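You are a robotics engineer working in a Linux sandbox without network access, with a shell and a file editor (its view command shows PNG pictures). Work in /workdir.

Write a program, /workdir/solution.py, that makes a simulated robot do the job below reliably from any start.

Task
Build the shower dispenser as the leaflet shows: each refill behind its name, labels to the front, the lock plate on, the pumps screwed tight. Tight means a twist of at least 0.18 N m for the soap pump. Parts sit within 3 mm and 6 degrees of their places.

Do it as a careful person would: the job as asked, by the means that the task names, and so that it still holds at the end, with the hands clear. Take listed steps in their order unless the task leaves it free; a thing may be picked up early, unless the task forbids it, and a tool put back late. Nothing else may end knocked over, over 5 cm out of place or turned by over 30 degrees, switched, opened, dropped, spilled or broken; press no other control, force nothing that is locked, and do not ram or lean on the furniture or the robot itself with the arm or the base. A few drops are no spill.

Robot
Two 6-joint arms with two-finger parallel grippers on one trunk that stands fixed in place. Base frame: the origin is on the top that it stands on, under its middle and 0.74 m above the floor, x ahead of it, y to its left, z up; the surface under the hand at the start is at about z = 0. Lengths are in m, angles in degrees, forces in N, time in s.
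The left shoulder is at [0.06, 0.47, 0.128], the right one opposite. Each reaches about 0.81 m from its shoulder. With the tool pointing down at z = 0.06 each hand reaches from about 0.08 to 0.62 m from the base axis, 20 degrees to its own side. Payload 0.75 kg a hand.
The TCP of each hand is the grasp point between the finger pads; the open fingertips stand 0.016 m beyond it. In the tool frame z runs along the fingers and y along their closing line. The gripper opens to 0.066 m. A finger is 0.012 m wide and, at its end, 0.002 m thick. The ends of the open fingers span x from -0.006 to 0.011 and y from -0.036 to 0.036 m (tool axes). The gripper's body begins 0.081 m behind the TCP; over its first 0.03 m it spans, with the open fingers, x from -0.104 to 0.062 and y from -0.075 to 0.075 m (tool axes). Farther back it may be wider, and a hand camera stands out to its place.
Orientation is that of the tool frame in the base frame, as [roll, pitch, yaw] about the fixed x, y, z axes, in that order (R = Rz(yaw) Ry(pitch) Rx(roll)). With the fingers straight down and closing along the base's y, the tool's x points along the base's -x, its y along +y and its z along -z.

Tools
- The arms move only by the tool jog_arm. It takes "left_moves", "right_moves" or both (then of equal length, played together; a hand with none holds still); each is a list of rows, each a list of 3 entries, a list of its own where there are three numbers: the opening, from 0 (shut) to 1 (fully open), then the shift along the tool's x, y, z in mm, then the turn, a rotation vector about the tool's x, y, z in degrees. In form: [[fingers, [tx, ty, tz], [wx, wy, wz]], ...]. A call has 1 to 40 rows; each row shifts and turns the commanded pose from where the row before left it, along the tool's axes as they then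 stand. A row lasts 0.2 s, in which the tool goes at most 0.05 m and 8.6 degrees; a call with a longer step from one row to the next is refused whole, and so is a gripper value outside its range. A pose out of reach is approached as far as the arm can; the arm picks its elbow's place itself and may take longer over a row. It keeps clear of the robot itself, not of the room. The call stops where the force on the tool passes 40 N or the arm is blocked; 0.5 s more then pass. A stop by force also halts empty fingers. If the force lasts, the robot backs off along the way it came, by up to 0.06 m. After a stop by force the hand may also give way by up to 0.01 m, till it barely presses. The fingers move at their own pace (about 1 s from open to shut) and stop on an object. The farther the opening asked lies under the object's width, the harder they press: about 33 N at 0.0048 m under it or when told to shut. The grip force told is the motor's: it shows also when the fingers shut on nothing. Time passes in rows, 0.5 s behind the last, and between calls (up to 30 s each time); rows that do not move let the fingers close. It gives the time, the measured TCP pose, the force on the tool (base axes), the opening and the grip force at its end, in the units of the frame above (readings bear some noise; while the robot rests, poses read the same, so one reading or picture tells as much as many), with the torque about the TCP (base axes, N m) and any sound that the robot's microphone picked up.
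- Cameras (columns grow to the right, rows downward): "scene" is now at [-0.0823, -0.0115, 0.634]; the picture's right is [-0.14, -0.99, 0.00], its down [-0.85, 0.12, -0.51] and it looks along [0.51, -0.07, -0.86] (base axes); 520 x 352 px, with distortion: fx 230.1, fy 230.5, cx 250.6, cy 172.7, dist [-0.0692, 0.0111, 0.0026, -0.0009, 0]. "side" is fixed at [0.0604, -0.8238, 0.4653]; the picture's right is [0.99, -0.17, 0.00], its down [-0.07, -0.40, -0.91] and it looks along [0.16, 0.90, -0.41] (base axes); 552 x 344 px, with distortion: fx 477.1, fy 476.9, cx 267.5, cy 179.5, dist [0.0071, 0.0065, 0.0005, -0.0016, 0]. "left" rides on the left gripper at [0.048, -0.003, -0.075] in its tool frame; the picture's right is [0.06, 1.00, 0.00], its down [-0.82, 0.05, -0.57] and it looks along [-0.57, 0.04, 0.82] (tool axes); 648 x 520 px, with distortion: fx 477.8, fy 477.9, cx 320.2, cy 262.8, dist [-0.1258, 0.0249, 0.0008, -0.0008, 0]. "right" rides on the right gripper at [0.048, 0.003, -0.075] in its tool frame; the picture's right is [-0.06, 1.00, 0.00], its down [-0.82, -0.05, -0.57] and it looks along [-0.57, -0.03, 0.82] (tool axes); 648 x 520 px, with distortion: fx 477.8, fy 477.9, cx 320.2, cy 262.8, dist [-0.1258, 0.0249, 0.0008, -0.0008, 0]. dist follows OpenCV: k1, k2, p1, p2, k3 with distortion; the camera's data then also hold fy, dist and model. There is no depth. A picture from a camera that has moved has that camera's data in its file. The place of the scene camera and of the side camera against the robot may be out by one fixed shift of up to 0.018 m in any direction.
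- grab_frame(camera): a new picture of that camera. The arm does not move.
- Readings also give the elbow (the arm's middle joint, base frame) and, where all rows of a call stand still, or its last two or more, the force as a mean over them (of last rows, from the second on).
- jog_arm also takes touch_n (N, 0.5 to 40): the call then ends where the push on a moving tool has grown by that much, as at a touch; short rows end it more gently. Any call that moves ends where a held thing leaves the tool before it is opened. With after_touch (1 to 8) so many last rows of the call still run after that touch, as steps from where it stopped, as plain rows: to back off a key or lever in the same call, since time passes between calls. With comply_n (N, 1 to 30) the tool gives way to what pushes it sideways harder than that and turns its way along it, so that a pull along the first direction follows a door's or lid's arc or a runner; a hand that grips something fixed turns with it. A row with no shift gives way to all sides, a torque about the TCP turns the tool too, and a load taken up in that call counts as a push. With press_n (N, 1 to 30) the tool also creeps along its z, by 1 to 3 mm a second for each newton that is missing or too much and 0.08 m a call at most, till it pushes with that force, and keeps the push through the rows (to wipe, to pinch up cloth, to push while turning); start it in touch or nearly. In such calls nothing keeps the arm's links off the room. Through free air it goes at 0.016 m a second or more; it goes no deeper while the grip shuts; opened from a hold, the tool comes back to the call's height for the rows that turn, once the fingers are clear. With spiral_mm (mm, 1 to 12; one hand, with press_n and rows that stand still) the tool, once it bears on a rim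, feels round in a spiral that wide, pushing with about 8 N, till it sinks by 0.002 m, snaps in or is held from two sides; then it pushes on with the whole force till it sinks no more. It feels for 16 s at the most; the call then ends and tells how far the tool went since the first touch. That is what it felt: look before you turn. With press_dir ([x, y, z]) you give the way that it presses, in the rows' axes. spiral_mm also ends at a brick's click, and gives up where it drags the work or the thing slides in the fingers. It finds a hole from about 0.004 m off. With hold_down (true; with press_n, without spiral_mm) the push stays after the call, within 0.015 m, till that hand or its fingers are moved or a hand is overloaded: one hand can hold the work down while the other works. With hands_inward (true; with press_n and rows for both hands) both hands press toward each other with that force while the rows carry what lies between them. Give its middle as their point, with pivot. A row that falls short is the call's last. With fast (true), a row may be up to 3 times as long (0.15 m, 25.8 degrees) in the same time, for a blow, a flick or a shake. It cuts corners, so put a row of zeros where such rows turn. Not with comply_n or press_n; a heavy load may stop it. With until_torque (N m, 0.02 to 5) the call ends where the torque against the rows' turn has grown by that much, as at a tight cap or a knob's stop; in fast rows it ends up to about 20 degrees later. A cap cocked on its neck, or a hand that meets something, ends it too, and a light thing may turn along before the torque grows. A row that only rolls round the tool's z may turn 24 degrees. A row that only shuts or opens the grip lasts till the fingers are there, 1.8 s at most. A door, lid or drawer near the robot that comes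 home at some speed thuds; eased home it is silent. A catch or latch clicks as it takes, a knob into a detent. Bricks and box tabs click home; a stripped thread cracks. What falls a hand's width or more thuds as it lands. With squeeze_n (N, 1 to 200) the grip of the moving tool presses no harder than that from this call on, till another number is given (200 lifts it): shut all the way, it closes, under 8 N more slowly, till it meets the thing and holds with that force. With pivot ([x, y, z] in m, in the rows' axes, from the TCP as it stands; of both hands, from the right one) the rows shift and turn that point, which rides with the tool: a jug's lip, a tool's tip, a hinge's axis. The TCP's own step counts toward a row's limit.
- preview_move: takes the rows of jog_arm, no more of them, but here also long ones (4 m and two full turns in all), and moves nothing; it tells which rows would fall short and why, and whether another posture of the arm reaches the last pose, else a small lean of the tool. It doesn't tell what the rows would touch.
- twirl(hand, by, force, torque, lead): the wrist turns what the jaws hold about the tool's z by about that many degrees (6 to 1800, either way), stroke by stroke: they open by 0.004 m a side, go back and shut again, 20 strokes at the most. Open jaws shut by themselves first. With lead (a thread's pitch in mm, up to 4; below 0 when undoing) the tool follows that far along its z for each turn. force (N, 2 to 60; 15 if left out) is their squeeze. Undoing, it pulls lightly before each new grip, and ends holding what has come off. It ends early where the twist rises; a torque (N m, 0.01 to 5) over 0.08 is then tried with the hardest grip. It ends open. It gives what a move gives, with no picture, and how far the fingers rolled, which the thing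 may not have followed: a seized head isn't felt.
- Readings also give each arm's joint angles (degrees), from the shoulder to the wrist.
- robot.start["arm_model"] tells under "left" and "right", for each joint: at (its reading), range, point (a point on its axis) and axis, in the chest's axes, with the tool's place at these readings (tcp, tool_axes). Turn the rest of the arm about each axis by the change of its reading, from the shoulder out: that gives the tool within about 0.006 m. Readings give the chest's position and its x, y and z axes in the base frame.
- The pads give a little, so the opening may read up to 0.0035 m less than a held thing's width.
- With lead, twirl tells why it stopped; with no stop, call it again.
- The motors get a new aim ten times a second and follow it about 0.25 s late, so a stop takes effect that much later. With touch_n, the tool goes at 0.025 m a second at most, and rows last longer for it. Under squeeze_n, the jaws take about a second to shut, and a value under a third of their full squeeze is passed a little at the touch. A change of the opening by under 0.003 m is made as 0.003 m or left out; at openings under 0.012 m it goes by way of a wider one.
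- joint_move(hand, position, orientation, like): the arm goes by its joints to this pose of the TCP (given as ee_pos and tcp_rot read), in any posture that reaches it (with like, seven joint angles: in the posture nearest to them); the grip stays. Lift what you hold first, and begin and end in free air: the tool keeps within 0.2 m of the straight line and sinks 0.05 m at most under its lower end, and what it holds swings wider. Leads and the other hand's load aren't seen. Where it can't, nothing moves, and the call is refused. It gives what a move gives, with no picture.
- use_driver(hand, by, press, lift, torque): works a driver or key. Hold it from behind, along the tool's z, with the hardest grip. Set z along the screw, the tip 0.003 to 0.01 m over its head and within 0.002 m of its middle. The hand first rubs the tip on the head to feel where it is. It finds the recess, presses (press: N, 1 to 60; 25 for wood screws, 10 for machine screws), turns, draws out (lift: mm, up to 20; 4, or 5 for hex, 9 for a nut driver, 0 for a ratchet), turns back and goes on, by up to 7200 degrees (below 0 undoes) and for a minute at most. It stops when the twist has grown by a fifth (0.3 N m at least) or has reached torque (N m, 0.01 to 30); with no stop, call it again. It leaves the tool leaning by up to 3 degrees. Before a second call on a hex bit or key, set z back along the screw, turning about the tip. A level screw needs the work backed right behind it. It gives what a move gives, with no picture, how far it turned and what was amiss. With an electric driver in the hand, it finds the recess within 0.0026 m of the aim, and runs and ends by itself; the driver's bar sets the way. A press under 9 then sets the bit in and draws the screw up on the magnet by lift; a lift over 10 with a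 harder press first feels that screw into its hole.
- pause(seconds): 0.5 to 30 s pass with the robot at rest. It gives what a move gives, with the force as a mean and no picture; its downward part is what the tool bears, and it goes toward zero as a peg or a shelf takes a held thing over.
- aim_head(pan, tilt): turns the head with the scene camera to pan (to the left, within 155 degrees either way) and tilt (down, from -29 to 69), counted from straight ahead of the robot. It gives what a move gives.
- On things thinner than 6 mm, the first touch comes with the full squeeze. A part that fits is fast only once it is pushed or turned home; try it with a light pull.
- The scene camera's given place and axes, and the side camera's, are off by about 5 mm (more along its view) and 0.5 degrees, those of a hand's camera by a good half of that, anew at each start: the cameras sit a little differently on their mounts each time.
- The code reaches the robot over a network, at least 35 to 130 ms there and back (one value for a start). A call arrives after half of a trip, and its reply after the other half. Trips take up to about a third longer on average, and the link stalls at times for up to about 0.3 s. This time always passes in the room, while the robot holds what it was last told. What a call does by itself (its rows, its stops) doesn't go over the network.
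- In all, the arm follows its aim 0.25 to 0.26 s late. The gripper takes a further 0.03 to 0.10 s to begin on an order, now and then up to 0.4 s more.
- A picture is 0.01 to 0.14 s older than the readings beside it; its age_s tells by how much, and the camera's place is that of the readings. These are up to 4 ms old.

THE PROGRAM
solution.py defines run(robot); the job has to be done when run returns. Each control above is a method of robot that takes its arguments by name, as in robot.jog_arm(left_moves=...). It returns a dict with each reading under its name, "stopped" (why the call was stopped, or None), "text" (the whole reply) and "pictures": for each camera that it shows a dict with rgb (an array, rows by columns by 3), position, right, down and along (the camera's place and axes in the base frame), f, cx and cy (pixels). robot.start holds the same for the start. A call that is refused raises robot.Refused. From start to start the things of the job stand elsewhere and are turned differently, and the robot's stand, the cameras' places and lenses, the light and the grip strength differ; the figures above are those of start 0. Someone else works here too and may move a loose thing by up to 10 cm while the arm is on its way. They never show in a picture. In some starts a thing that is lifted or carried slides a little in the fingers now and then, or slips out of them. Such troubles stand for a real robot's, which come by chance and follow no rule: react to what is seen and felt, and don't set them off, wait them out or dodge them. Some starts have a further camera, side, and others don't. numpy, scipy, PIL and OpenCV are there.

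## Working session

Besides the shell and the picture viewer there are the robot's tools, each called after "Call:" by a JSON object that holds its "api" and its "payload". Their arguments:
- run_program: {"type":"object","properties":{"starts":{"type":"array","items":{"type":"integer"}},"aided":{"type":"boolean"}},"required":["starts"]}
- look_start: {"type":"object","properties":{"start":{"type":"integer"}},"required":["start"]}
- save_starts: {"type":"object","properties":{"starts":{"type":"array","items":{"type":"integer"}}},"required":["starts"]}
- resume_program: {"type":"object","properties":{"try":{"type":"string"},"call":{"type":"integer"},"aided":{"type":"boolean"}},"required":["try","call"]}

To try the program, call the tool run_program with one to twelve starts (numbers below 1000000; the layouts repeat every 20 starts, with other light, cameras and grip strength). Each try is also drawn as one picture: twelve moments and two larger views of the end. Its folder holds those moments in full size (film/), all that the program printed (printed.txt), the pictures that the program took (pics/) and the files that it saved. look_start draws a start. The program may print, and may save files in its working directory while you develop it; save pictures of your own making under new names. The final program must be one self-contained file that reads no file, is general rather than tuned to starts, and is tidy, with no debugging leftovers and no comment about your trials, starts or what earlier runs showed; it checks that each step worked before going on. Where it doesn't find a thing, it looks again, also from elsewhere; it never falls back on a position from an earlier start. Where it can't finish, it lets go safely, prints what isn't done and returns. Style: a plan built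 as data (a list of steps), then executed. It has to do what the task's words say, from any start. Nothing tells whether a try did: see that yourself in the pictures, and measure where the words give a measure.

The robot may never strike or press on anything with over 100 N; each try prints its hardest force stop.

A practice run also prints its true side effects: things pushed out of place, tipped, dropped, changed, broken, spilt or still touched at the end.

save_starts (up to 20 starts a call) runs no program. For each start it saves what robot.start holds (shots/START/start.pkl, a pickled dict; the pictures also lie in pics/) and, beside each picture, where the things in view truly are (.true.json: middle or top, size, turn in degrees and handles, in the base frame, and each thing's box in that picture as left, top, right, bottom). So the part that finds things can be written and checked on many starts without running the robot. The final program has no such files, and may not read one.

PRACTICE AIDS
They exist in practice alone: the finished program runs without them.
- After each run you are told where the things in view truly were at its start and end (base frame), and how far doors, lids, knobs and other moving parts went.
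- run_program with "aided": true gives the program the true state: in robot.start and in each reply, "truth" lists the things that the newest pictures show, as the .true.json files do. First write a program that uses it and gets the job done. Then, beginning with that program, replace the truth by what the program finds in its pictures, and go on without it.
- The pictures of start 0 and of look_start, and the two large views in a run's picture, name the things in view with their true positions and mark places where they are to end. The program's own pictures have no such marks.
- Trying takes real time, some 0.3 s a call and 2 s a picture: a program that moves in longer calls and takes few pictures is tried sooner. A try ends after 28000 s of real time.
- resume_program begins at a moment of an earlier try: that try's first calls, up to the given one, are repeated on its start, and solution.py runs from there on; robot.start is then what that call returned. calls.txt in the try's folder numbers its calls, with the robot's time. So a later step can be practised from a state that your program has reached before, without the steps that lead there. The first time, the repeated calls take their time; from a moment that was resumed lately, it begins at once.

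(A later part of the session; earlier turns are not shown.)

```bash
cd /workdir; cat src/c_vision.py
```

```text
# ---------------------------------------------------------------- matching shapes in pictures

FLATNESS = np.diag(spread(0.2, 0.2, 0.2, 0.15, 0.15, 0.15) ** 2)
TILE = 0.14
TILES = list(itertools.product(np.arange(-0.06, 0.66, TILE), np.arange(-0.49, 0.5, TILE)))


def picture_pose(picture):
    axes = np.array([picture["right"], picture["down"], picture["along"]], float).T
    u, _, vt = np.linalg.svd(axes)
    return pose(picture["position"], u @ vt)


def thinned(edges, count):
    some = np.unique(np.linspace(0, len(edges["points"]) - 1, count).astype(int))
    return {key: value[some] for key, value in edges.items()}


def hits(offset, strength, width):
    """For each edge point, from 0 to 1, how well the picture has an edge there."""
    return np.minimum(2 * strength, 1) * np.exp(-(offset / width) ** 2)


def best_fit(fits):
    return max(filter(None, fits), key=lambda fit: fit["score"], default=None)


def hue_of(light):
    """The shares of red and green in most of the light."""
    light = np.median(light, axis=(0, 1))
    return light[:2] / light.sum()


def ink_in(light):
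    """How much darker than their ground the darkest strokes in a patch are."""
    grey = light.mean(2)
    return 1 - np.percentile(cv2.GaussianBlur(grey, (0, 0), 1) / cv2.GaussianBlur(grey, (0, 0), 5), 4)


class View:
    """One picture, with its lens and the frame of its camera."""

    def __init__(self, picture, camera):
        rgb = np.asarray(picture["rgb"], np.float32)
        self.camera = camera
        self.colour = cv2.GaussianBlur(rgb, (0, 0), 1.2)
        self.light = cv2.GaussianBlur((rgb / 255) ** 2.2, (0, 0), 0.7)
        self.focal = np.float32([picture["f"], picture.get("fy", picture["f"])])
        self.centre = np.float32([picture["cx"], picture["cy"]])
        self.lens = np.float32(picture.get("dist", np.zeros(5)))
        self.free = np.zeros(rgb.shape[:2], np.uint8)
        self.free[4:-4, 4:-4] = 1

    def pixels(self, points):
        """Where points given in the camera's frame show."""
        x, y = (points[..., i] / np.maximum(points[..., 2], 1e-3) for i in (0, 1))
        k1, k2, p1, p2 = self.lens[:4]
        r2 = np.minimum(x * x + y * y, 2.2)
        gain = 1 + k1 * r2 + k2 * r2 * r2
        return np.stack([x * gain + 2 * p1 * x * y + p2 * (r2 + 2 * x * x),
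                         y * gain + 2 * p2 * x * y + p1 * (r2 + 2 * y * y)], -1) * self.focal + self.centre

    @staticmethod
    def read(image, pixels):
        """The image's values at a table of pixels."""
        return cv2.remap(image, pixels.astype(np.float32), None, cv2.INTER_LINEAR, borderMode=cv2.BORDER_REPLICATE)

    def cover(self, points, margin):
        """Leaves out of the picture the hull of these points (in the camera's frame)."""
        hull = cv2.convexHull(np.clip(self.pixels(points), -5000, 5000).round().astype(np.int32))
        cv2.fillConvexPoly(self.free, hull, 0)
        cv2.polylines(self.free, [hull], True, 0, 2 * margin)

    def cover_fingers(self, opening):
        for hull, sign in itertools.product(FINGER_HULLS, (-1, 1)):
            corners = (hull + opening / 2 * Y) * (1, sign, 1)
            points = np.linspace(corners[:, None], corners[None], 6).reshape(-1, 3)
            self.cover(apply(inv(self.camera.local), points), 6)

    def cover_balls(self, balls):
        """Leaves out of the picture these balls (in the base frame)."""
        centres = apply(inv(self.camera.pose()), balls[:, :3])
        for centre, pixel, radius in zip(centres, self.pixels(centres), balls[:, 3]):
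            if centre[2] > 0.05:
                size = self.focal[0] * (radius + 0.012) / centre[2]
                cv2.circle(self.free, np.clip(pixel, -5000, 5000).astype(int).tolist(), int(size), 0, -1)

    def without(self, things):
        """The same picture with these things left out."""
        view = copy.copy(self)
        view.free = self.free.copy()
        for thing in things:
            for corners in apply(inv(self.camera.pose()) @ thing.pose(), thing.shape.corners()):
                if (corners[:, 2] > 0.02).all():
                    view.cover(corners, 1)
        return view

    def shows(self, points, others):
        """Which points (in the camera's frame) are in the picture, with none of the others before them."""
        column, row = np.clip(self.pixels(points).round(), 0, np.subtract(self.free.shape[::-1], 1)).astype(int).T
        keep = (points[:, 2] > 0.02) & (self.free[row, column] > 0)
        for other, to_other in others:
            keep[keep] = ~other.hides(apply(to_other, points[keep]), to_other[:3, 3])
        return keep

    def outline(self, shape, T, others=None):
        """The edge points that show when shape has the pose T in the camera's frame.

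        Without others, only the shape itself hides any, and the picture has no bounds.
        """
        eye = inv(T)[:3, 3]
        edges = shape.edges(eye)
        keep = edges["shows"]
        if others is not None:
            keep &= self.shows(apply(T, edges["probe"]), others)
        keep[keep] = ~shape.hides(edges["probe"][keep], eye)
        edges = {key: value[keep] for key, value in edges.items()}
        edges["pixels"] = self.pixels(apply(T, edges["points"]))

        def slope(direction):
            return (self.pixels(apply(T, edges["points"] + 1e-5 * direction)) - edges["pixels"]) / 1e-5

        edges["tangent"] = unit(slope(edges["along"]))
        normal = edges["tangent"][:, ::-1] * (-1, 1)
        edges["normal"] = normal * np.where(dot(normal, slope(edges["out"])) < 0, -1, 1)[:, None]
        shift = np.stack([dot(slope(axis), edges["normal"]) for axis in (X, Y, Z)], 1)
        edges["jacobian"] = np.c_[shift, np.cross(edges["points"], shift)]
        return edges

    @staticmethod
    def contrast(inside, outside, tint):
        """How strongly the colour steps, in the expected way where there is one."""
        step = inside - outside
        size = np.where(tint.any(-1), np.maximum(dot(step, tint), 0), 0.8 * np.sqrt(dot(step, step)))
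        return size / np.sqrt(((inside + outside).mean(-1) / 2 + 20) / 100)

    def match(self, edges, reach, width):
        """For each edge point: the offset to the picture's edge along its normal, and that edge's strength."""
        steps = np.arange(-reach - 1, reach + 1.01, 0.5)
        line = edges["pixels"][:, None] + steps[:, None] * edges["normal"][:, None]
        light = sum(self.read(self.light, line + k * edges["tangent"][:, None]) for k in (-2, 0, 2)) / 3
        colour = 255 * light ** (1 / 2.2)
        size = self.contrast(colour[:, :-4], colour[:, 4:], edges["tint"][:, None])
        steps, rows = steps[2:-2], np.arange(len(line))
        peak = (size > np.roll(size, 1, 1)) & (size >= np.roll(size, -1, 1)) & (size > 4)
        peak[:, [0, -1]] = False
        strength = peak * size ** 2 / (size ** 2 + 100) * np.sqrt(size / (size.max(1, keepdims=True) + 1e-6))
        best = (strength / (1 + (steps / width) ** 2)).argmax(1)

        def summit(curve, i):
            a, b, c = (curve[rows, np.clip(i + k, 0, len(steps) - 1)] for k in (-1, 0, 1))
            return steps[i] + np.clip(0.25 * (a - c) / np.minimum(a - 2 * b + c, -1e-9), -0.3, 0.3), b >= np.maximum(a, c)

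        steepness = np.linalg.norm(light[:, :-4] - light[:, 4:], axis=2)
        near = abs(np.arange(len(steps)) - best[:, None]) <= 2
        exact, is_summit = summit(steepness, (steepness * near).argmax(1))
        return np.where(is_summit, exact, summit(size, best)[0]), strength[rows, best]

    def agreement(self, edges, points, gap):
        """For each row of places (in the camera's frame) for the edge points, how well the picture agrees."""
        pixels = self.pixels(points.astype(np.float32))
        sides = (self.read(self.colour, pixels + k * gap * edges["normal"]) for k in (-1, 1))
        size = self.contrast(*sides, edges["tint"].astype(np.float32))
        return (size / (size + 20) * self.read(self.free, pixels)) @ edges["weight"] / edges["weight"].sum()

    def search(self, edges, T, doubt):
        """A few motions within the doubt (a covariance) that bring the edges onto the picture's."""
        rng = np.random.default_rng(0)
        some = thinned(edges, 120)
        root = np.linalg.cholesky(doubt)
        sway = np.percentile(np.linalg.norm(edges["jacobian"] @ root, axis=1), 80)
        best = np.zeros((1, 6))
        for scatter, gap in ((1.4, np.clip(sway / 3, 2, 14)), (0.4, np.clip(sway / 6, 2, 7)), (0.15, 3), (0.06, 2)):
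            draws = np.r_[best, best[rng.integers(len(best), size=1500)] + scatter * rng.normal(size=(1500, 6))]
            motion = (draws @ root.T)[:, None]
            swing = np.cross(motion[..., 3:], some["points"])
            points = some["points"] + motion[..., :3] + swing + np.cross(motion[..., 3:], swing) / 2
            best = draws[np.argsort(0.002 * dot(draws, draws) - self.agreement(some, apply(T, points), gap))[:30]]
        chosen = []
        for motion in best @ root.T:
            if all(abs(edges["jacobian"] @ (motion - other)).mean() > 2 for other in chosen):
                chosen.append(motion)
        return chosen[:2]

    def refine(self, shape, T, doubt, others, motion):
        prior = np.linalg.inv(doubt)
        for reach, width in ((8, 4), (6, 2.5), (4, 1.5), (3, 1), (3, 1)):
            edges = self.outline(shape, T @ exp(motion), others)
            if len(edges["points"]) < 12:
                return None
            offset, strength = self.match(edges, reach, width)
            weighted = edges["jacobian"].T * edges["weight"] * strength / (width ** 2 + offset ** 2)
            information = weighted @ edges["jacobian"]
            change = np.linalg.solve(information + prior, weighted @ offset - prior @ motion)
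            motion = log(exp(motion) @ exp(change))
        found = hits(offset, strength, 1.3)
        return {"pose": T @ exp(motion), "edges": edges, "count": len(found),
                "information": information, "slope": weighted @ offset - information @ change,
                "score": found @ edges["weight"] / edges["weight"].sum() - 0.003 * motion @ prior @ motion}

    def spin(self, shape, T, others):
        """The pose T turned about its z till most of the outline is found."""
        def found(P):
            edges = self.outline(shape, P, others)
            return (hits(*self.match(edges, 4, 2), 2) - 0.3).sum() if len(edges["points"]) else 0

        return max((T @ turned(Z * turn * DEG) for turn in range(-90, 91, 5)), key=found)

    def fit(self, shape, T, doubt, others=()):
        """The best fit of shape near the pose T in the camera's frame; None if too little of it shows."""
        edges = self.outline(shape, T, others)
        if len(edges["points"]) < 20:
            return None
        starts = [np.zeros(6)]
        if np.percentile(dot(edges["jacobian"] @ doubt, edges["jacobian"]), 80) > 2.5 ** 2:
            starts += self.search(edges, T, doubt)
        best = best_fit(self.refine(shape, T, doubt, others, motion) for motion in starts)
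        if best and doubt[5, 5] > (15 * DEG) ** 2:
            motion = log(inv(T) @ self.spin(shape, best["pose"], others))
            best = best_fit([best, self.refine(shape, T, doubt, others, motion)])
        return best

    def share(self, shape, fit):
        """How much of the shape's outline a fit could see."""
        return fit["count"] / len(self.outline(shape, fit["pose"])["points"])

    def scan(self, shape, attitudes, step, tiles=TILES, ground=None):
        """Poses of shape in these attitudes, a grid step apart, from the one that agrees best downward.

        With a ground, each pose is lifted till it rests on that.
        """
        to_camera = inv(self.camera.pose())
        ticks = np.arange(-TILE / 2, TILE / 2, step) + step / 2
        shifts = np.array(list(itertools.product(ticks, ticks, [0])))
        found = []
        for x, y in tiles:
            spots = apply(to_camera, shifts + (x, y, 0))
            if not self.shows(spots, ()).any():
                continue
            gap = np.clip(step * self.focal[0] / spots[:, 2].mean(), 2, 14)
            for attitude in attitudes:
                T = pose((x, y, 0)) @ attitude
                edges = self.outline(shape, to_camera @ T)
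                if len(edges["points"]) >= 20:
                    edges = thinned(edges, 48)
                    if ground:
                        shifts[:, 2] = ground.lift(apply(T, edges["points"]) + shifts[:, None] * (1, 1, 0))
                    points = apply(to_camera @ T, edges["points"]) + (shifts @ to_camera[:3, :3].T)[:, None]
                    scores = self.agreement(edges, points, gap)
                    found += [(scores[i], pose(shifts[i]) @ T) for i in np.argsort(-scores)[:2]]
        chosen = []
        for _, T in sorted(found, key=lambda entry: -entry[0])[:300]:
            if all(np.linalg.norm(log(inv(other) @ T) * (1, 1, 1, 0.05, 0.05, 0.05)) > 0.025 for other in chosen):
                chosen.append(T)
                yield T

    def inside(self, edges):
        """The light from just inside the edges."""
        return self.read(self.light, (edges["pixels"] - 3 * edges["normal"])[None])

    def patch(self, T, field, others):
        """The light from a field that faces -y in the frame T (in the camera's); None if too little shows."""
        xs, zs = (np.arange(-size, size + 0.1, 0.5) for size in field["half"])
        points = apply(T, MM * np.stack(np.broadcast_arrays(xs, -field["out"], field["height"] + zs[:, None]), -1))
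        probes = points[::4].reshape(-1, 3) - 2 * MM * T[:3, 1]
        columns = self.shows(probes, others).reshape(-1, len(xs)).all(0)
        if dot(T[:3, 1], unit(probes.mean(0))) > 0.35 and columns.mean() >= field["least"]:
            return self.read(self.light, self.pixels(points[:, columns]))
        return None
```

```bash
cd /workdir; cat src/d_world.py
```

```text
# ---------------------------------------------------------------- what is known of the room

PLAY = spread(0.4, 0.4, 0.4, 0.1, 0.1, 0.06)
EXACT = np.full(6, 1e-6)
PAD = np.array([0.002, 0, 0.008])


class Frame:
    """An uncertain pose relative to a parent frame (the table if there is none)."""

    def __init__(self, world, parent, local, sigma):
        self.world, self.prior = world, (local, sigma)
        self.index = world.enrol(self)
        self.seat(parent, local, sigma)

    def seat(self, parent, local, sigma):
        """Gives the frame a new place, unrelated to what was known of it."""
        self.parent, self.local = parent, local
        self.world.covariance[self.index, :] = self.world.covariance[:, self.index] = 0
        self.loosen(sigma)

    def reset(self):
        self.seat(self.parent, *self.prior)

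    def loosen(self, sigma):
        self.world.covariance[self.index, self.index] += np.diag(sigma ** 2)

    def pose(self):
        return self.parent.pose() @ self.local if self.parent else self.local

    def own_motion(self):
        return adjoint(self.pose())

    def jacobian(self):
        """How the frame moves with each unknown of the world."""
        J = self.parent.jacobian() if self.parent else np.zeros((6, len(self.world.covariance)))
        J[:, self.index] = self.own_motion()
        return J

    def correct(self, change):
        self.local = self.local @ exp(change)

    def root(self):
        return self.parent.root() if self.parent else self

    def rides_on(self, frame):
        return self is frame or (self.parent is not None and self.parent.rides_on(frame))


class Joints(Frame):
    """The end of an arm; its unknowns are the offsets of the joints' readings."""

    def __init__(self, world, side):
        self.side, self.offsets, self.angles = side, np.zeros(6), np.zeros(6)
        foot = Frame(world, None, pose(SHOULDER[side]), spread(5, 5, 3, 0.4, 0.4, 0.1))
        super().__init__(world, foot, np.eye(4), DEG * np.array([0.7, 0.6, 0.6, 2.5, 2.5, 2.5]))

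    def reset(self):
        super().reset()
        self.offsets = np.zeros(6)

    def footing(self):
        return self.parent.pose() @ pose(-SHOULDER[self.side])

    def pose_at(self, angles):
        return self.footing() @ forward(self.side, angles + self.offsets)

    def pose(self):
        return self.pose_at(self.angles)

    def angles_for(self, T):
        """The readings at which the tool truly has the pose T."""
        return inverse(self.side, inv(self.footing()) @ T) - self.offsets

    def own_motion(self):
        _, axes, points = chain(self.side, self.angles + self.offsets)
        return adjoint(self.footing()) @ np.c_[np.cross(points, axes), axes].T

    def correct(self, change):
        self.offsets = self.offsets + change


@dataclass(eq=False)
class Place:
    """Where a thing rests: on what, how, how deep it sits in it, and how surely it takes that pose."""
    parent: Frame | None
    local: np.ndarray
    sigma: np.ndarray
    depth: float = 0
    cost: float = 0

    def pose(self):
        return self.parent.pose() @ self.local if self.parent else self.local


class Thing(Frame):
    """A thing in the room."""

    def __init__(self, world, name, kind, shape):
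        self.name, self.kind, self.shape = name, kind, shape
        self.place, self.strayed = None, False
        super().__init__(world, None, np.eye(4), EXACT)

    def put(self, place):
        self.place = place
        self.seat(place.parent, place.local, place.sigma)

    def lose(self):
        self.local, self.place, self.parent = self.pose(), None, None
        self.strayed = self.kind in CARRIED_BALLS

    def reset(self):
        if self.kind not in ("fixture", "wall") and not self.parent:
            self.place = None

    def held(self):
        return self.parent is not None and not isinstance(self.parent, Thing)

    def play(self, sigma):
        """The covariance of doubts along the table's axes; in a hand, along the tool's and about the pads."""
        return doubt_from(inv(self.local) @ pose(PAD), sigma) if self.held() else level_doubt(self.pose(), sigma)

    def loosen(self, sigma):
        self.world.covariance[self.index, self.index] += self.play(sigma)

    def middle(self):
        return apply(self.pose(), self.shape.centre())


def doubt_from(T, sigma):
    """The covariance of doubts along the axes of T, in the frame that T is given in."""
    return adjoint(T) * sigma ** 2 @ adjoint(T).T


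def level_doubt(T, sigma):
    """The covariance, in the frame T, of doubts along the table's axes."""
    return doubt_from(pose(R=T[:3, :3].T), sigma)


class World:
    """A Kalman filter over the errors of arms and cameras and the poses of the things."""

    def __init__(self):
        self.frames, self.covariance = [], np.zeros((0, 0))

    def enrol(self, frame):
        self.frames.append(frame)
        self.covariance = np.pad(self.covariance, (0, 6))
        return slice(len(self.covariance) - 6, len(self.covariance))

    def state(self):
        return self.covariance.copy(), [vars(frame).copy() for frame in self.frames]

    def restore(self, state):
        self.covariance = state[0].copy()
        for frame, values in zip(self.frames, state[1]):
            vars(frame).update(values)

    def things(self):
        return [frame for frame in self.frames if isinstance(frame, Thing) and frame.place]

    @staticmethod
    def relation(frame, camera):
        """The frame's pose as the camera sees it, and how that changes with the unknowns."""
        T = frame.pose()
        return inv(camera.pose()) @ T, adjoint(inv(T)) @ (frame.jacobian() - camera.jacobian())

    def doubt(self, frame, camera):
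        J = self.relation(frame, camera)[1]
        return J @ self.covariance @ J.T + FLATNESS

    def vagueness(self, place, thing):
        """How unsure it is where a place is, as seen from a thing: the largest level deviation."""
        A = adjoint(inv(place.local))[:2]
        return np.sqrt(np.linalg.eigvalsh(A @ self.doubt(place.parent, thing) @ A.T)[-1])

    def screens(self, view, thing, T=None):
        """The other things, each with the way from the camera's frame to its own, were the thing at T."""
        eye = view.camera.pose()
        moved = eye if T is None else thing.pose() @ inv(T) @ eye
        return [(other.shape, inv(other.pose()) @ (moved if other.rides_on(thing) else eye))
                for other in self.things() if other is not thing and other.kind != "wall"]

    def fit(self, view, thing, extra=np.zeros(6)):
        return view.fit(thing.shape, self.relation(thing, view.camera)[0],
                        self.doubt(thing, view.camera) + thing.play(extra), self.screens(view, thing))

    def learn(self, frame, camera, fit):
        """Takes a fit of the frame's shape into the filter."""
        H, done = fit["information"], np.zeros(len(self.covariance))
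        for _ in range(3):
            T, J = self.relation(frame, camera)
            cross = self.covariance @ J.T
            gain = cross @ np.linalg.inv(np.eye(6) + H @ (J @ cross + FLATNESS))
            change = gain @ (fit["slope"] + H @ (log(inv(T) @ fit["pose"]) + J @ done)) - done
            for other in self.frames:
                other.correct(change[other.index])
            done += change
        self.covariance -= gain @ H @ cross.T
        self.covariance = (self.covariance + self.covariance.T) / 2
```

```bash
cd /workdir; cat src/e_room.py src/f_plan.py
```

```text
# ---------------------------------------------------------------- the things of the job and their places

ON_TABLE = spread(3, 3, 0.2, 0.1, 0.1, 2)
ON_REST = spread(3, 3, 2, 2, 2, 2)
ASKEW = spread(5, 5, 8, 8, 8, 8)
LYING = turned(X * np.pi / 2)
COLLAR = 0.087
REST_HEIGHT = 0.016
LOOSE_PUMP = 0.038
INKED = 0.12


def spun(T, turn, step):
    """A pose turned about the vertical, step by step, through that many degrees."""
    return [turned(Z * angle * DEG) @ T for angle in range(0, turn, step)]


def tumbled(thing, rng):
    """Attitudes, at random, in which a fallen thing may lean on others."""
    count, most = {"bottle": (900, 120), "plate": (1800, 55), "pump": (1500, 130)}[thing.kind]
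    return [turned(Z * yaw) @ turned(X * tilt) @ turned(Z * roll) @ pose(-thing.shape.centre())
            for yaw, tilt, roll in DEG * rng.uniform(0, (360, most, 360), (count, 3))]


LAID = {"bottle": [pose(0.0239 * Z) @ LYING @ T for T in spun(pose(-0.05 * Z), 360, 90)],
        "plate": [np.eye(4)],
        "pump": [pose(0.0154 * Z) @ LYING @ turned(Z * roll * DEG) @ pose(-COLLAR * Z) for roll in (-67, 67)]}
# The ways in which a thing lies on the table: its attitudes, the grid step to try them at, and their doubt.
RESTS = {
    "leaflet": [(spun(turned(Z * -135 * DEG) @ turned(X * -30 * DEG), 90, 4), 0.012, spread(3, 3, 2, 1, 1, 2))],
    "holder": [(spun(np.eye(4), 180, 5), 0.01, ON_TABLE)],
    "stand": [(spun(np.eye(4), 180, 9), 0.01, ON_TABLE)],
    "bottle": [(spun(np.eye(4), 90, 18), 0.008, ON_TABLE),
               (spun(LAID["bottle"][0], 360, 12), 0.008, spread(3, 3, 2, 2, 2, 3))],
    "plate": [(spun(pose(height * Z), 180, 5), 0.008, ON_REST) for height in (REST_HEIGHT, 0)],
    "pump": [(spun(T, 360, 12), 0.006, spread(3, 3, 3, 6, 6, 6)) for T in LAID["pump"]],
}
SOUGHT = {"lock plate": plate_shape(CREAM), "pump": pump_shape(DARK),
          **{name: bottle_shape(refill["tint"]) for name, refill in REFILLS.items()}}


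class Ground:
    """The heights of the table and of the things on it."""
    CELL, CORNER = 0.003, np.array([-0.3, -0.75])

    def __init__(self, things):
        self.heights = np.zeros((500, 400), np.float32)
        solids = [corners for thing in things for corners in apply(thing.pose(), thing.shape.corners())]
        for corners in sorted(solids, key=lambda corners: corners[:, 2].max()):
            cv2.fillConvexPoly(self.heights, cv2.convexHull(self.cells(corners)), corners[:, 2].max())
        self.heights = cv2.erode(self.heights, np.ones((3, 3)))

    def cells(self, points):
        return np.clip((points[..., :2] - self.CORNER) / self.CELL, 0, (399, 499)).astype(np.int32)

    def lift(self, points):
        """How far each row of points has to rise to rest on the ground."""
        cells = self.cells(points)
        return (self.heights[cells[..., 1], cells[..., 0]] - points[..., 2]).max(-1)


class Room(World):
    """All things, and the places that they can take."""

    def __init__(self):
        super().__init__()
        for kind, table in (("fixture", FIXTURES), ("wall", WALLS)):
            for name, (position, shape) in table.items():
                Thing(self, name, kind, shape).put(Place(None, pose(position), EXACT))
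        self.leaflet = Thing(self, "leaflet", "leaflet", leaflet_shape())
        self.holder = Thing(self, "holder", "holder", holder_shape())
        self.stand = Thing(self, "pump stand", "stand", stand_shape())
        self.bottles = [Thing(self, name, "bottle", bottle_shape()) for name in REFILLS]
        self.plate = Thing(self, "lock plate", "plate", plate_shape())
        self.pumps = [Thing(self, "pump", "pump", pump_shape()) for _ in REFILLS]
        self.plate_rest = Thing(self, "plate rest", "fixture", PLATE_REST)
        self.parts = [self.leaflet, self.holder, self.stand, *self.bottles, self.plate, *self.pumps]
        self.front = None
        self.pocket_of = {}
        self.ink = {bottle: {} for bottle in self.bottles}

    def note_found(self, thing):
        """A bottle that is found anew may show any face."""
        if thing.kind == "bottle":
            self.ink[thing] = {}
        self.note_rest()

    def note_rest(self):
        """A plate that lies level a little above the table lies on its rest."""
        T = self.plate.pose()
        if self.plate.place and self.plate.place.parent is None and T[2, 2] > 0.998 and 0.008 < T[2, 3] < 0.025:
            self.plate_rest.put(Place(None, pose((*T[:2, 3], REST_HEIGHT)) @ turned(Z * heading(T)), EXACT))

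    def redraw_holder(self):
        """Fits the holder's shape to what is known of its front and to what stands in it."""
        filled = [PITCH * round(bottle.local[0, 3] / MM / PITCH) for bottle in self.bottles
                  if bottle.parent is self.holder]
        self.holder.shape = holder_shape([] if self.front is None else [-np.cos(self.front)], filled)

    def label_turn(self, bottle):
        """The turn from a bottle's -y face to the one with its label; None while that isn't known."""
        ink = {face: np.median(readings) for face, readings in self.ink[bottle].items()}
        inked = [face for face in ink if ink[face] > INKED]
        unread = [face for face in range(4) if face not in ink]
        if inked or len(unread) == 1:
            return np.pi / 2 * (max(inked, key=ink.get) if inked else unread[0])
        return None

    def pocket(self, x, turn):
        return Place(self.holder, pose(MM * np.array([x, 0, POCKET_FLOOR])) @ turned(Z * turn),
                     spread(1, 1, 2, 1, 1, 1.5), 0.026)

    def own_pocket(self, bottle):
        return self.pocket(self.pocket_of[bottle.name], self.front - self.label_turn(bottle))

    def plate_seat(self, turn):
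        return Place(self.holder, pose(POST_SHOULDER * MM * Z) @ turned(Z * turn), spread(1, 1, 3, 1, 1, 1), 0.024)

    def neck(self, bottle, turn, cost=0):
        """The place of a loose pump on a bottle, its spout turned that far from the front."""
        turn += self.front - heading(bottle.local)
        return Place(bottle, pose(LOOSE_PUMP * Z) @ turned(Z * turn), spread(1, 1, 3, 1.5, 1.5, 5), 0.081, cost)

    def stand_holes(self, pump):
        """The free holes of the stand, each with several ways for the spout to point."""
        taken = [other.local[1, 3] for other in self.pumps if other is not pump and other.parent is self.stand]
        return [Place(self.stand, pose((0, y * MM, 0.012)) @ turned(Z * turn * DEG), spread(2, 2, 1, 2, 2, 12), 0.062)
                for y in STAND_HOLES if all(abs(y * MM - other) > 0.03 for other in taken)
                for turn in range(0, 360, 30)]

    def pump_on(self, bottle):
        return next((pump for pump in self.pumps if pump.parent is bottle), None)

    def pinned(self, thing):
        """Whether a part that was put on later keeps a thing in the holder."""
        over = {"bottle": self.plate.parent is self.holder, "plate": any(map(self.pump_on, self.bottles))}
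        return thing.parent is self.holder and over[thing.kind]

    def sockets(self, thing):
        """The places on other things in which a thing may be found."""
        places = []
        if thing.kind == "pump" and self.stand.place:
            places += self.stand_holes(thing)
        if self.front is not None and self.holder.place:
            if thing.kind == "pump":
                places += [self.neck(bottle, turn * DEG) for bottle in self.bottles for turn in range(0, 360, 20)
                           if bottle.parent is self.holder and self.pump_on(bottle) in (None, thing)]
            if thing.kind == "bottle":
                places += [self.pocket(x, 0) for x in POCKETS]
            if thing.kind == "plate":
                places += [self.plate_seat(0)]
        return places

    def gap(self, thing, T):
        """How far a thing's edges, at the pose T, are from all else."""
        points = apply(T, thing.shape.table[::3, :3])
        return min(other.shape.distance(apply(inv(other.pose()), points)).min()
                   for other in self.things() if not other.rides_on(thing))

    def spots(self, thing, attitude=np.eye(4)):
        """Free places on the table for a thing in this attitude, the near and roomy ones first."""
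        places = []
        for x, y in itertools.product(np.arange(0.08, 0.45, 0.04), np.arange(-0.32, 0.37, 0.04)):
            for T in pose((x, y, 0)) @ spun(attitude, 360, 45):
                gap = self.gap(thing, T)
                if gap > 0.02:
                    cost = 2 * apart(T, thing.pose())[0] + 1.5 * max(1 - gap / 0.08, 0)
                    places.append(Place(None, T, spread(3, 3, 1, 1, 1, 3), 0, cost))
        return sorted(places, key=lambda place: place.cost)

    def stops(self, thing):
        """Places at which a thing can be set down upright to be taken anew."""
        if thing.kind == "pump":
            return self.stand_holes(thing)
        rest = thing is self.plate and self.plate_rest.place
        return [Place(None, rest.local @ turned(Z * turn), ON_REST) for turn in (0, np.pi) if rest] + self.spots(thing)

    def beds(self, thing):
        """Places at which a thing can be laid down, on the side that is lowest now."""
        return self.spots(thing, max(LAID[thing.kind], key=lambda T: dot(T[2, :3], thing.pose()[2, :3])))


# ---------------------------------------------------------------- finding grasps and routes

WIDTH = {"bottle": 0.0478, "neck": 0.0208, "plate": 0.0414, "bridge": 0.057, "pump": 0.0308, "tube": 0.006}
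FINGERTIP = np.array([0.004, 0, 0.016, 1])
FINGER_END = FINGERTIP[:3] - 0.002 * Z
# Ways to grip a thing: the cost, the point (x, z) of the thing, the point of the fingers, the azimuths, the most tilt.
GRIPS = {
    "bottle": [(0, (0, 0.078), PAD, range(0, 360, 90), 130), (1.5, (0, 0.055), PAD, range(0, 360, 90), 130),
               (4, (0, 0.025), PAD, range(0, 360, 90), 140), (5, (0, 0.111), PAD, range(0, 360, 15), 130)],
    "plate": [(0, (0, 0.003), PAD - 0.005 * Z, (0, 180), 40), (1, (0, 0.006), PAD, (0, 180), 40),
              (1.5, (0, 0.0035), FINGER_END, (0, 180), 40),
              *((4 + 20 * abs(x), (x, 0.0035), FINGER_END, (0, 180), 50) for x in np.linspace(-0.12, 0.12, 6)),
              *((6, (x, 0.0035), FINGER_END, (90, 270), 30) for x in (-0.04, 0.04))],
    "pump": [(0, (0, COLLAR), PAD, range(0, 360, 15), 130),
             *((cost, (0, z), PAD, range(0, 360, 15), 140) for cost, z in ((4, 0.063), (5, 0.038), (6, 0.012)))],
}
AWKWARD = 4
SPARE = 0.018
HOVER = 0.014
WRIST_REACH = 0.592
STROKE_STEP = 7.5


def link_balls(side, q):
    """Balls along the upper arm, round its cranked end and along the forearm."""
    _, axes, (shoulder, _, elbow, wrist, _, _) = chain(side, q)
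    corner = shoulder + rot(axes[1] * q[1]) @ (UPPER_ARM[2] * Z)
    centres = np.r_[np.linspace(shoulder, corner, 9)[4:], np.linspace(elbow, wrist, 9)]
    return np.c_[centres, np.full(len(centres), 0.034)]


def moved_balls(T, balls):
    return np.c_[apply(T, balls[:, :3]), balls[:, 3]]


def arm_balls(side, poses, opening, carried=None):
    """For each pose of the tool, balls that fill the arm and what it carries (a thing and its pose in the hand)."""
    hand = np.r_[finger_balls(opening), HAND_BALLS]
    if carried:
        hand = np.r_[hand, moved_balls(carried[1], CARRIED_BALLS[carried[0].kind])]
    return np.array([np.r_[moved_balls(T, hand), link_balls(side, inverse(side, T))] for T in poses])


def clearance(arm, poses, opening, carried=None, ignore=()):
    """For each pose of the tool, the least gap between the arm with what it carries and the room."""
    balls = arm_balls(arm.side, poses, opening, carried)
    points, radii = balls[..., :3], balls[..., 3]
    gaps = np.minimum(points[..., 2] - radii, 0.08)
    for thing in arm.world.things():
        if thing not in ignore and not thing.rides_on(arm.tool) and not (carried and thing is carried[0]):
            local = apply(inv(thing.pose()), points)
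            near = thing.shape.near(local, 0.08)
            if near.any():
                gaps[near] = np.minimum(gaps[near], thing.shape.distance(local[near]) - radii[near])
    return gaps.min(1)


def joint_room(arm, poses, limits=JOINT_RANGE):
    return min(room_in_joints(arm.joints.angles_for(T), limits) for T in poses)


def sweep(side, start, goal, turns=0):
    """Poses from start to goal: the wrist swings round the shoulder, the tool turns about the vertical."""
    ends = []
    for T in (start, goal):
        x, y, z = T[:3, 3] - WRIST_TO_TCP * T[:3, 2] - SHOULDER[side]
        ends.append(np.array([np.arctan2(y, x), np.hypot(x, y), z]))
    yaw = heading(goal[:3, :3] @ start[:3, :3].T)
    lean = rotvec(rot(-Z * yaw) @ goal[:3, :3] @ start[:3, :3].T)
    yaw += 2 * np.pi * turns
    way = ends[1] - ends[0]
    length = np.linalg.norm(way * (max(ends[0][1], ends[1][1]) + 0.1, 1, 1))
    count = int(max(length / 0.025, np.hypot(yaw, 1.5 * np.linalg.norm(lean)) / (7 * DEG))) + 1
    poses = []
    for share in np.arange(1, count + 1) / count:
        azimuth, out, height = ends[0] + share * way
        R = rot(Z * yaw * share) @ rot(lean * share) @ start[:3, :3]
        wrist = SHOULDER[side] + (out * np.cos(azimuth), out * np.sin(azimuth), height)
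        poses.append(pose(wrist + WRIST_TO_TCP * R[:, 2], R))
    return poses


def overhead(side, T, height, swing=0):
    """The pose T brought up to a height, swung round the shoulder and drawn in where it is out of reach."""
    T = raised(T, max(height - T[2, 3], 0))
    wrist = T[:3, 3] - WRIST_TO_TCP * T[:3, 2] - SHOULDER[side]
    out = min(np.hypot(*wrist[:2]), np.sqrt(max(WRIST_REACH ** 2 - wrist[2] ** 2, 0.04)))
    shift = rot(Z * swing) @ unit(wrist * (1, 1, 0)) * out - wrist * (1, 1, 0)
    return pose(shift) @ T


def backed(arm, T, distance=0.05):
    """The tool drawn back along its axis, and leant toward the shoulder where that is out of reach."""
    T = T @ pose(-distance * Z)
    axis = np.cross(Z, unit((SHOULDER[arm.side] - T[:3, 3]) * (1, 1, 0)))
    leans = [about(apply(T, PAD), axis * lean * DEG) @ T for lean in range(0, 9, 2)]
    return next((lean for lean in leans if arm.joints.angles_for(lean)[2] > 31 * DEG), leans[-1])


def route(arm, start, goal, opening, carried=None, height=0, margins=(0.025, 0.012, 0.004)):
    """Legs of joint angles that lead from start to goal, at least that high and clear of everything, or None."""
    if joint_room(arm, [goal], JOINT_STOPS) < 0:
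        return None
    ends, routes = clearance(arm, [start, goal], opening, carried), []
    for swing, rise in itertools.product((0, 0.15, -0.15), (None, 0, 0.04, 0.08, 0.12, 0.17)):
        stops = [start, goal]
        if rise is not None:
            level = max(start[2, 3], goal[2, 3], height) + rise
            stops[1:1] = [overhead(arm.side, start, level), overhead(arm.side, goal, level, swing)]
        elif swing or min(start[2, 3], goal[2, 3]) < height:
            continue
        for turns in (0, 1, -1):
            legs = [sweep(arm.side, a, b, turns * (i == len(stops) // 2 - 1))
                    for i, (a, b) in enumerate(itertools.pairwise(stops))]
            angles = np.array([arm.joints.angles_for(T) for T in sum(legs, [start])])
            if room_in_joints(angles) > -20 * DEG and abs(np.diff(angles, axis=0)).max() < 30 * DEG:
                break
        else:
            continue
        angles = np.clip(angles[1:], *JOINT_STOPS.T)
        legs = np.split(angles, np.cumsum([len(leg) for leg in legs[:-1]], dtype=int))
        poses = [arm.joints.pose_at(q) for q in angles]
        gaps = clearance(arm, poses, opening, carried)
        eased = [np.linalg.norm([T[:3, 3] - end[:3, 3] for T in poses], axis=1) * 0.2 + gap - 0.002
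                 for end, gap in zip((start, goal), ends)]
        margin = np.where(gaps < np.minimum(*eased), gaps, np.inf).min()
        if margin >= margins[0]:
            return legs
        routes.append((margin, (gaps < margins[1]).sum(), legs))
    roomy = [legs for least in margins for margin, _, legs in routes if margin >= least]
    narrow = [legs for _, legs in cheapest(entry[1:] for entry in routes if entry[0] > min(ends) - 0.002)]
    return next(iter(roomy + narrow), None)


def grasp_at(point, azimuth, tilt, pad=PAD):
    """The tool's pose that has the pads on a point, turned about z and tilted about the closing line."""
    return pose(point) @ turned(Z * azimuth * DEG) @ DOWN @ turned(Y * tilt * DEG) @ pose(-pad)


def clears_spout(grasp):
    fingers = np.vstack([finger_balls(WIDTH["pump"] + more) for more in (0, SPARE / 2, SPARE)])
    return (SPOUT.distance(apply(grasp, fingers[:, :3])) - fingers[:, 3]).min() > 0.005


def width_at(thing, grasp):
    """How wide a thing is where it is gripped; a plate's bridge lies between two of its holes."""
    height = grasp[2, :3] @ PAD + grasp[2, 3]
    part = {"bottle": height > 0.1 and "neck", "plate": abs(grasp[0, 1]) > 0.7 and "bridge",
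            "pump": height < 0.072 and "tube"}[thing.kind]
    return WIDTH[part or thing.kind]


@functools.cache
def grasps(kind):
    """The tool's possible poses in a thing's frame, each after its cost."""
    choices = [(cost, grasp_at((x, 0, z), azimuth, tilt, pad)) for cost, (x, z), pad, azimuths, most in GRIPS[kind]
               for azimuth in azimuths for tilt in range(-most, most + 1, 10)
               if cost < AWKWARD or kind == "plate" or abs(tilt) > 30]
    return [(cost, grasp) for cost, grasp in choices if kind != "pump" or clears_spout(grasp)]


def shortfall(value, ample):
    return max(1 - value / ample, 0) ** 2


def holds(choices, thing, T, depth):
    """Those choices (cost, arm, grasp) by which a thing at the pose T can be taken or set down."""
    for cost, arm, grasp in choices:
        P, opening = T @ grasp, width_at(thing, grasp) + SPARE
        lean, lowest_tip = np.arccos(max(min(-P[2, 2], 1), -1)), P[2] @ FINGERTIP - abs(P[2, 1]) * opening / 2
        if lean < 65 * DEG and lowest_tip > -0.003 and joint_room(arm, [P]) > 2 * DEG:
            poses = [P, raised(P, depth + HOVER), backed(arm, P, 0.025), backed(arm, P)]
            room = joint_room(arm, poses)
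            gap = clearance(arm, poses, opening, ignore=(thing,)).min() if room > 2 * DEG else -1
            if gap > -0.004:
                yield cost + lean ** 2 + shortfall(room, 20 * DEG) + shortfall(gap, 0.008), arm, grasp


def plan_move(arms, thing, places, stops=()):
    """The cost, arm, grasp and place of the best move to one of the places; None if there is none.

    With stops, the move leads to one of them from which a second move gets to one of the places;
    only such a first move may use an awkward grasp.
    """
    choices = [(cost + 0.2 * arm.parked, arm, grasp) for arm in arms for cost, grasp in grasps(thing.kind)]
    handy = [choice for choice in choices if choice[0] < AWKWARD]
    holder = next((arm for arm in arms if thing.parent is arm.tool), None)
    taken = ([(0, holder, inv(thing.local))] if holder
             else cheapest(holds(choices if stops else handy, thing, thing.pose(), thing.place.depth)))

    def moves_to(goals, among, count=None):
        found = ((cost + place.cost, arm, grasp, place) for place in goals
                 for cost, arm, grasp in holds(among, thing, place.pose(), place.depth))
        return cheapest(itertools.islice(found, count))

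    moves = [] if stops else moves_to(places, taken)
    if stops and taken:
        given = cheapest(move[:3] for choice in handy for move in moves_to(places, [choice], 1))
        for stop in stops[:400]:
            second = moves_to([stop], given, 6)[:1] if places else [(0,)]
            moves += [(move[0] + then[0], *move[1:]) for then in second for move in moves_to([stop], taken, 8)[:2]]
            if len(moves) >= 30:
                break
    for cost, arm, grasp, place in cheapest(moves, 25):
        lifted = arm.pose() if holder else raised(thing.pose() @ grasp, thing.place.depth + HOVER)
        hover = raised(place.pose() @ grasp, place.depth + HOVER)
        if route(arm, lifted, hover, width_at(thing, grasp), (thing, inv(grasp))):
            return cost, arm, grasp, place
    return None


def upright_at(pump):
    """The frame that stands upright under a pump's collar and is turned as the pump is."""
    return pose(apply(pump.pose(), COLLAR * Z) - COLLAR * Z) @ turned(Z * heading(pump.pose()))


def plan_stroke(arms, pump, wanted, slip=0):
    """The arm, the grasp and the degrees of the best clockwise stroke; the fingers may slip by so much."""
    T, count, strokes = upright_at(pump), int(360 / STROKE_STEP), []
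    for arm, tilt in itertools.product(arms, range(-40, 41, 10)):
        ring = [grasp_at(COLLAR * Z, -i * STROKE_STEP, tilt) for i in range(count)]
        rooms = np.array([joint_room(arm, [T @ grasp, backed(arm, T @ grasp)]) for grasp in ring])
        fine, gaps = rooms > 3 * DEG, np.zeros(count)
        if not fine.any():
            continue
        poses = [P for grasp in itertools.compress(ring, fine) for P in (T @ grasp, backed(arm, T @ grasp, 0.025))]
        gaps[fine] = clearance(arm, poses, WIDTH["pump"] + SPARE, ignore=(pump,)).reshape(-1, 2).min(1)
        fine &= gaps > 0.002
        clear = np.array([clears_spout(grasp) for grasp in ring])
        for first in np.flatnonzero(fine):
            if np.roll(clear, -first)[:int(slip / STROKE_STEP) + 1].all():
                steps = min(np.roll(fine, -first).argmin(), int(np.ceil(wanted / STROKE_STEP)) + 1)
                turn = min((steps - 1) * STROKE_STEP, wanted)
                strain = (shortfall(np.roll(rooms, -first)[:steps].min(), 15 * DEG)
                          + shortfall(np.roll(gaps, -first)[:steps].min(), 0.008))
                aside = abs(np.cos(first * STROKE_STEP * DEG + slip * DEG / 2))
                strokes.append((1.5 * abs(tilt) + 30 * (arm.parked + strain + aside) - turn, arm, ring[first], turn))
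    return next((stroke[1:] for stroke in cheapest(strokes) if stroke[3] >= min(wanted, 30)), None)


def vantages(arm, point, facing, rng, distances=(0.19, 0.28)):
    """Poses of the tool, after their costs, whose camera looks at a point, from the side it faces if given."""
    for _ in range(500):
        lean = rot(X * rng.normal(0, 15 * DEG)) @ rot(Y * rng.uniform(-45 * DEG, 20 * DEG))
        R = rot(Z * rng.uniform(-np.pi, np.pi)) @ DOWN[:3, :3] @ lean
        sight = R @ rot(-Y * rng.uniform(17, 28 if facing is None else 40) * DEG) @ Z
        if facing is None or dot(sight, facing) < -0.5:
            T = pose(point - rng.uniform(*distances) * sight - R @ arm.camera.local[:3, 3], R)
            angles = arm.joints.angles_for(T)
            if room_in_joints(angles) > 6 * DEG:
                way = abs(angles - arm.joints.angles).max() / np.pi + arm.parked
                yield way + (angle_between(R[:, 2], -Z) / (60 * DEG)) ** 2 + rng.uniform(0, 0.5), arm, T
```

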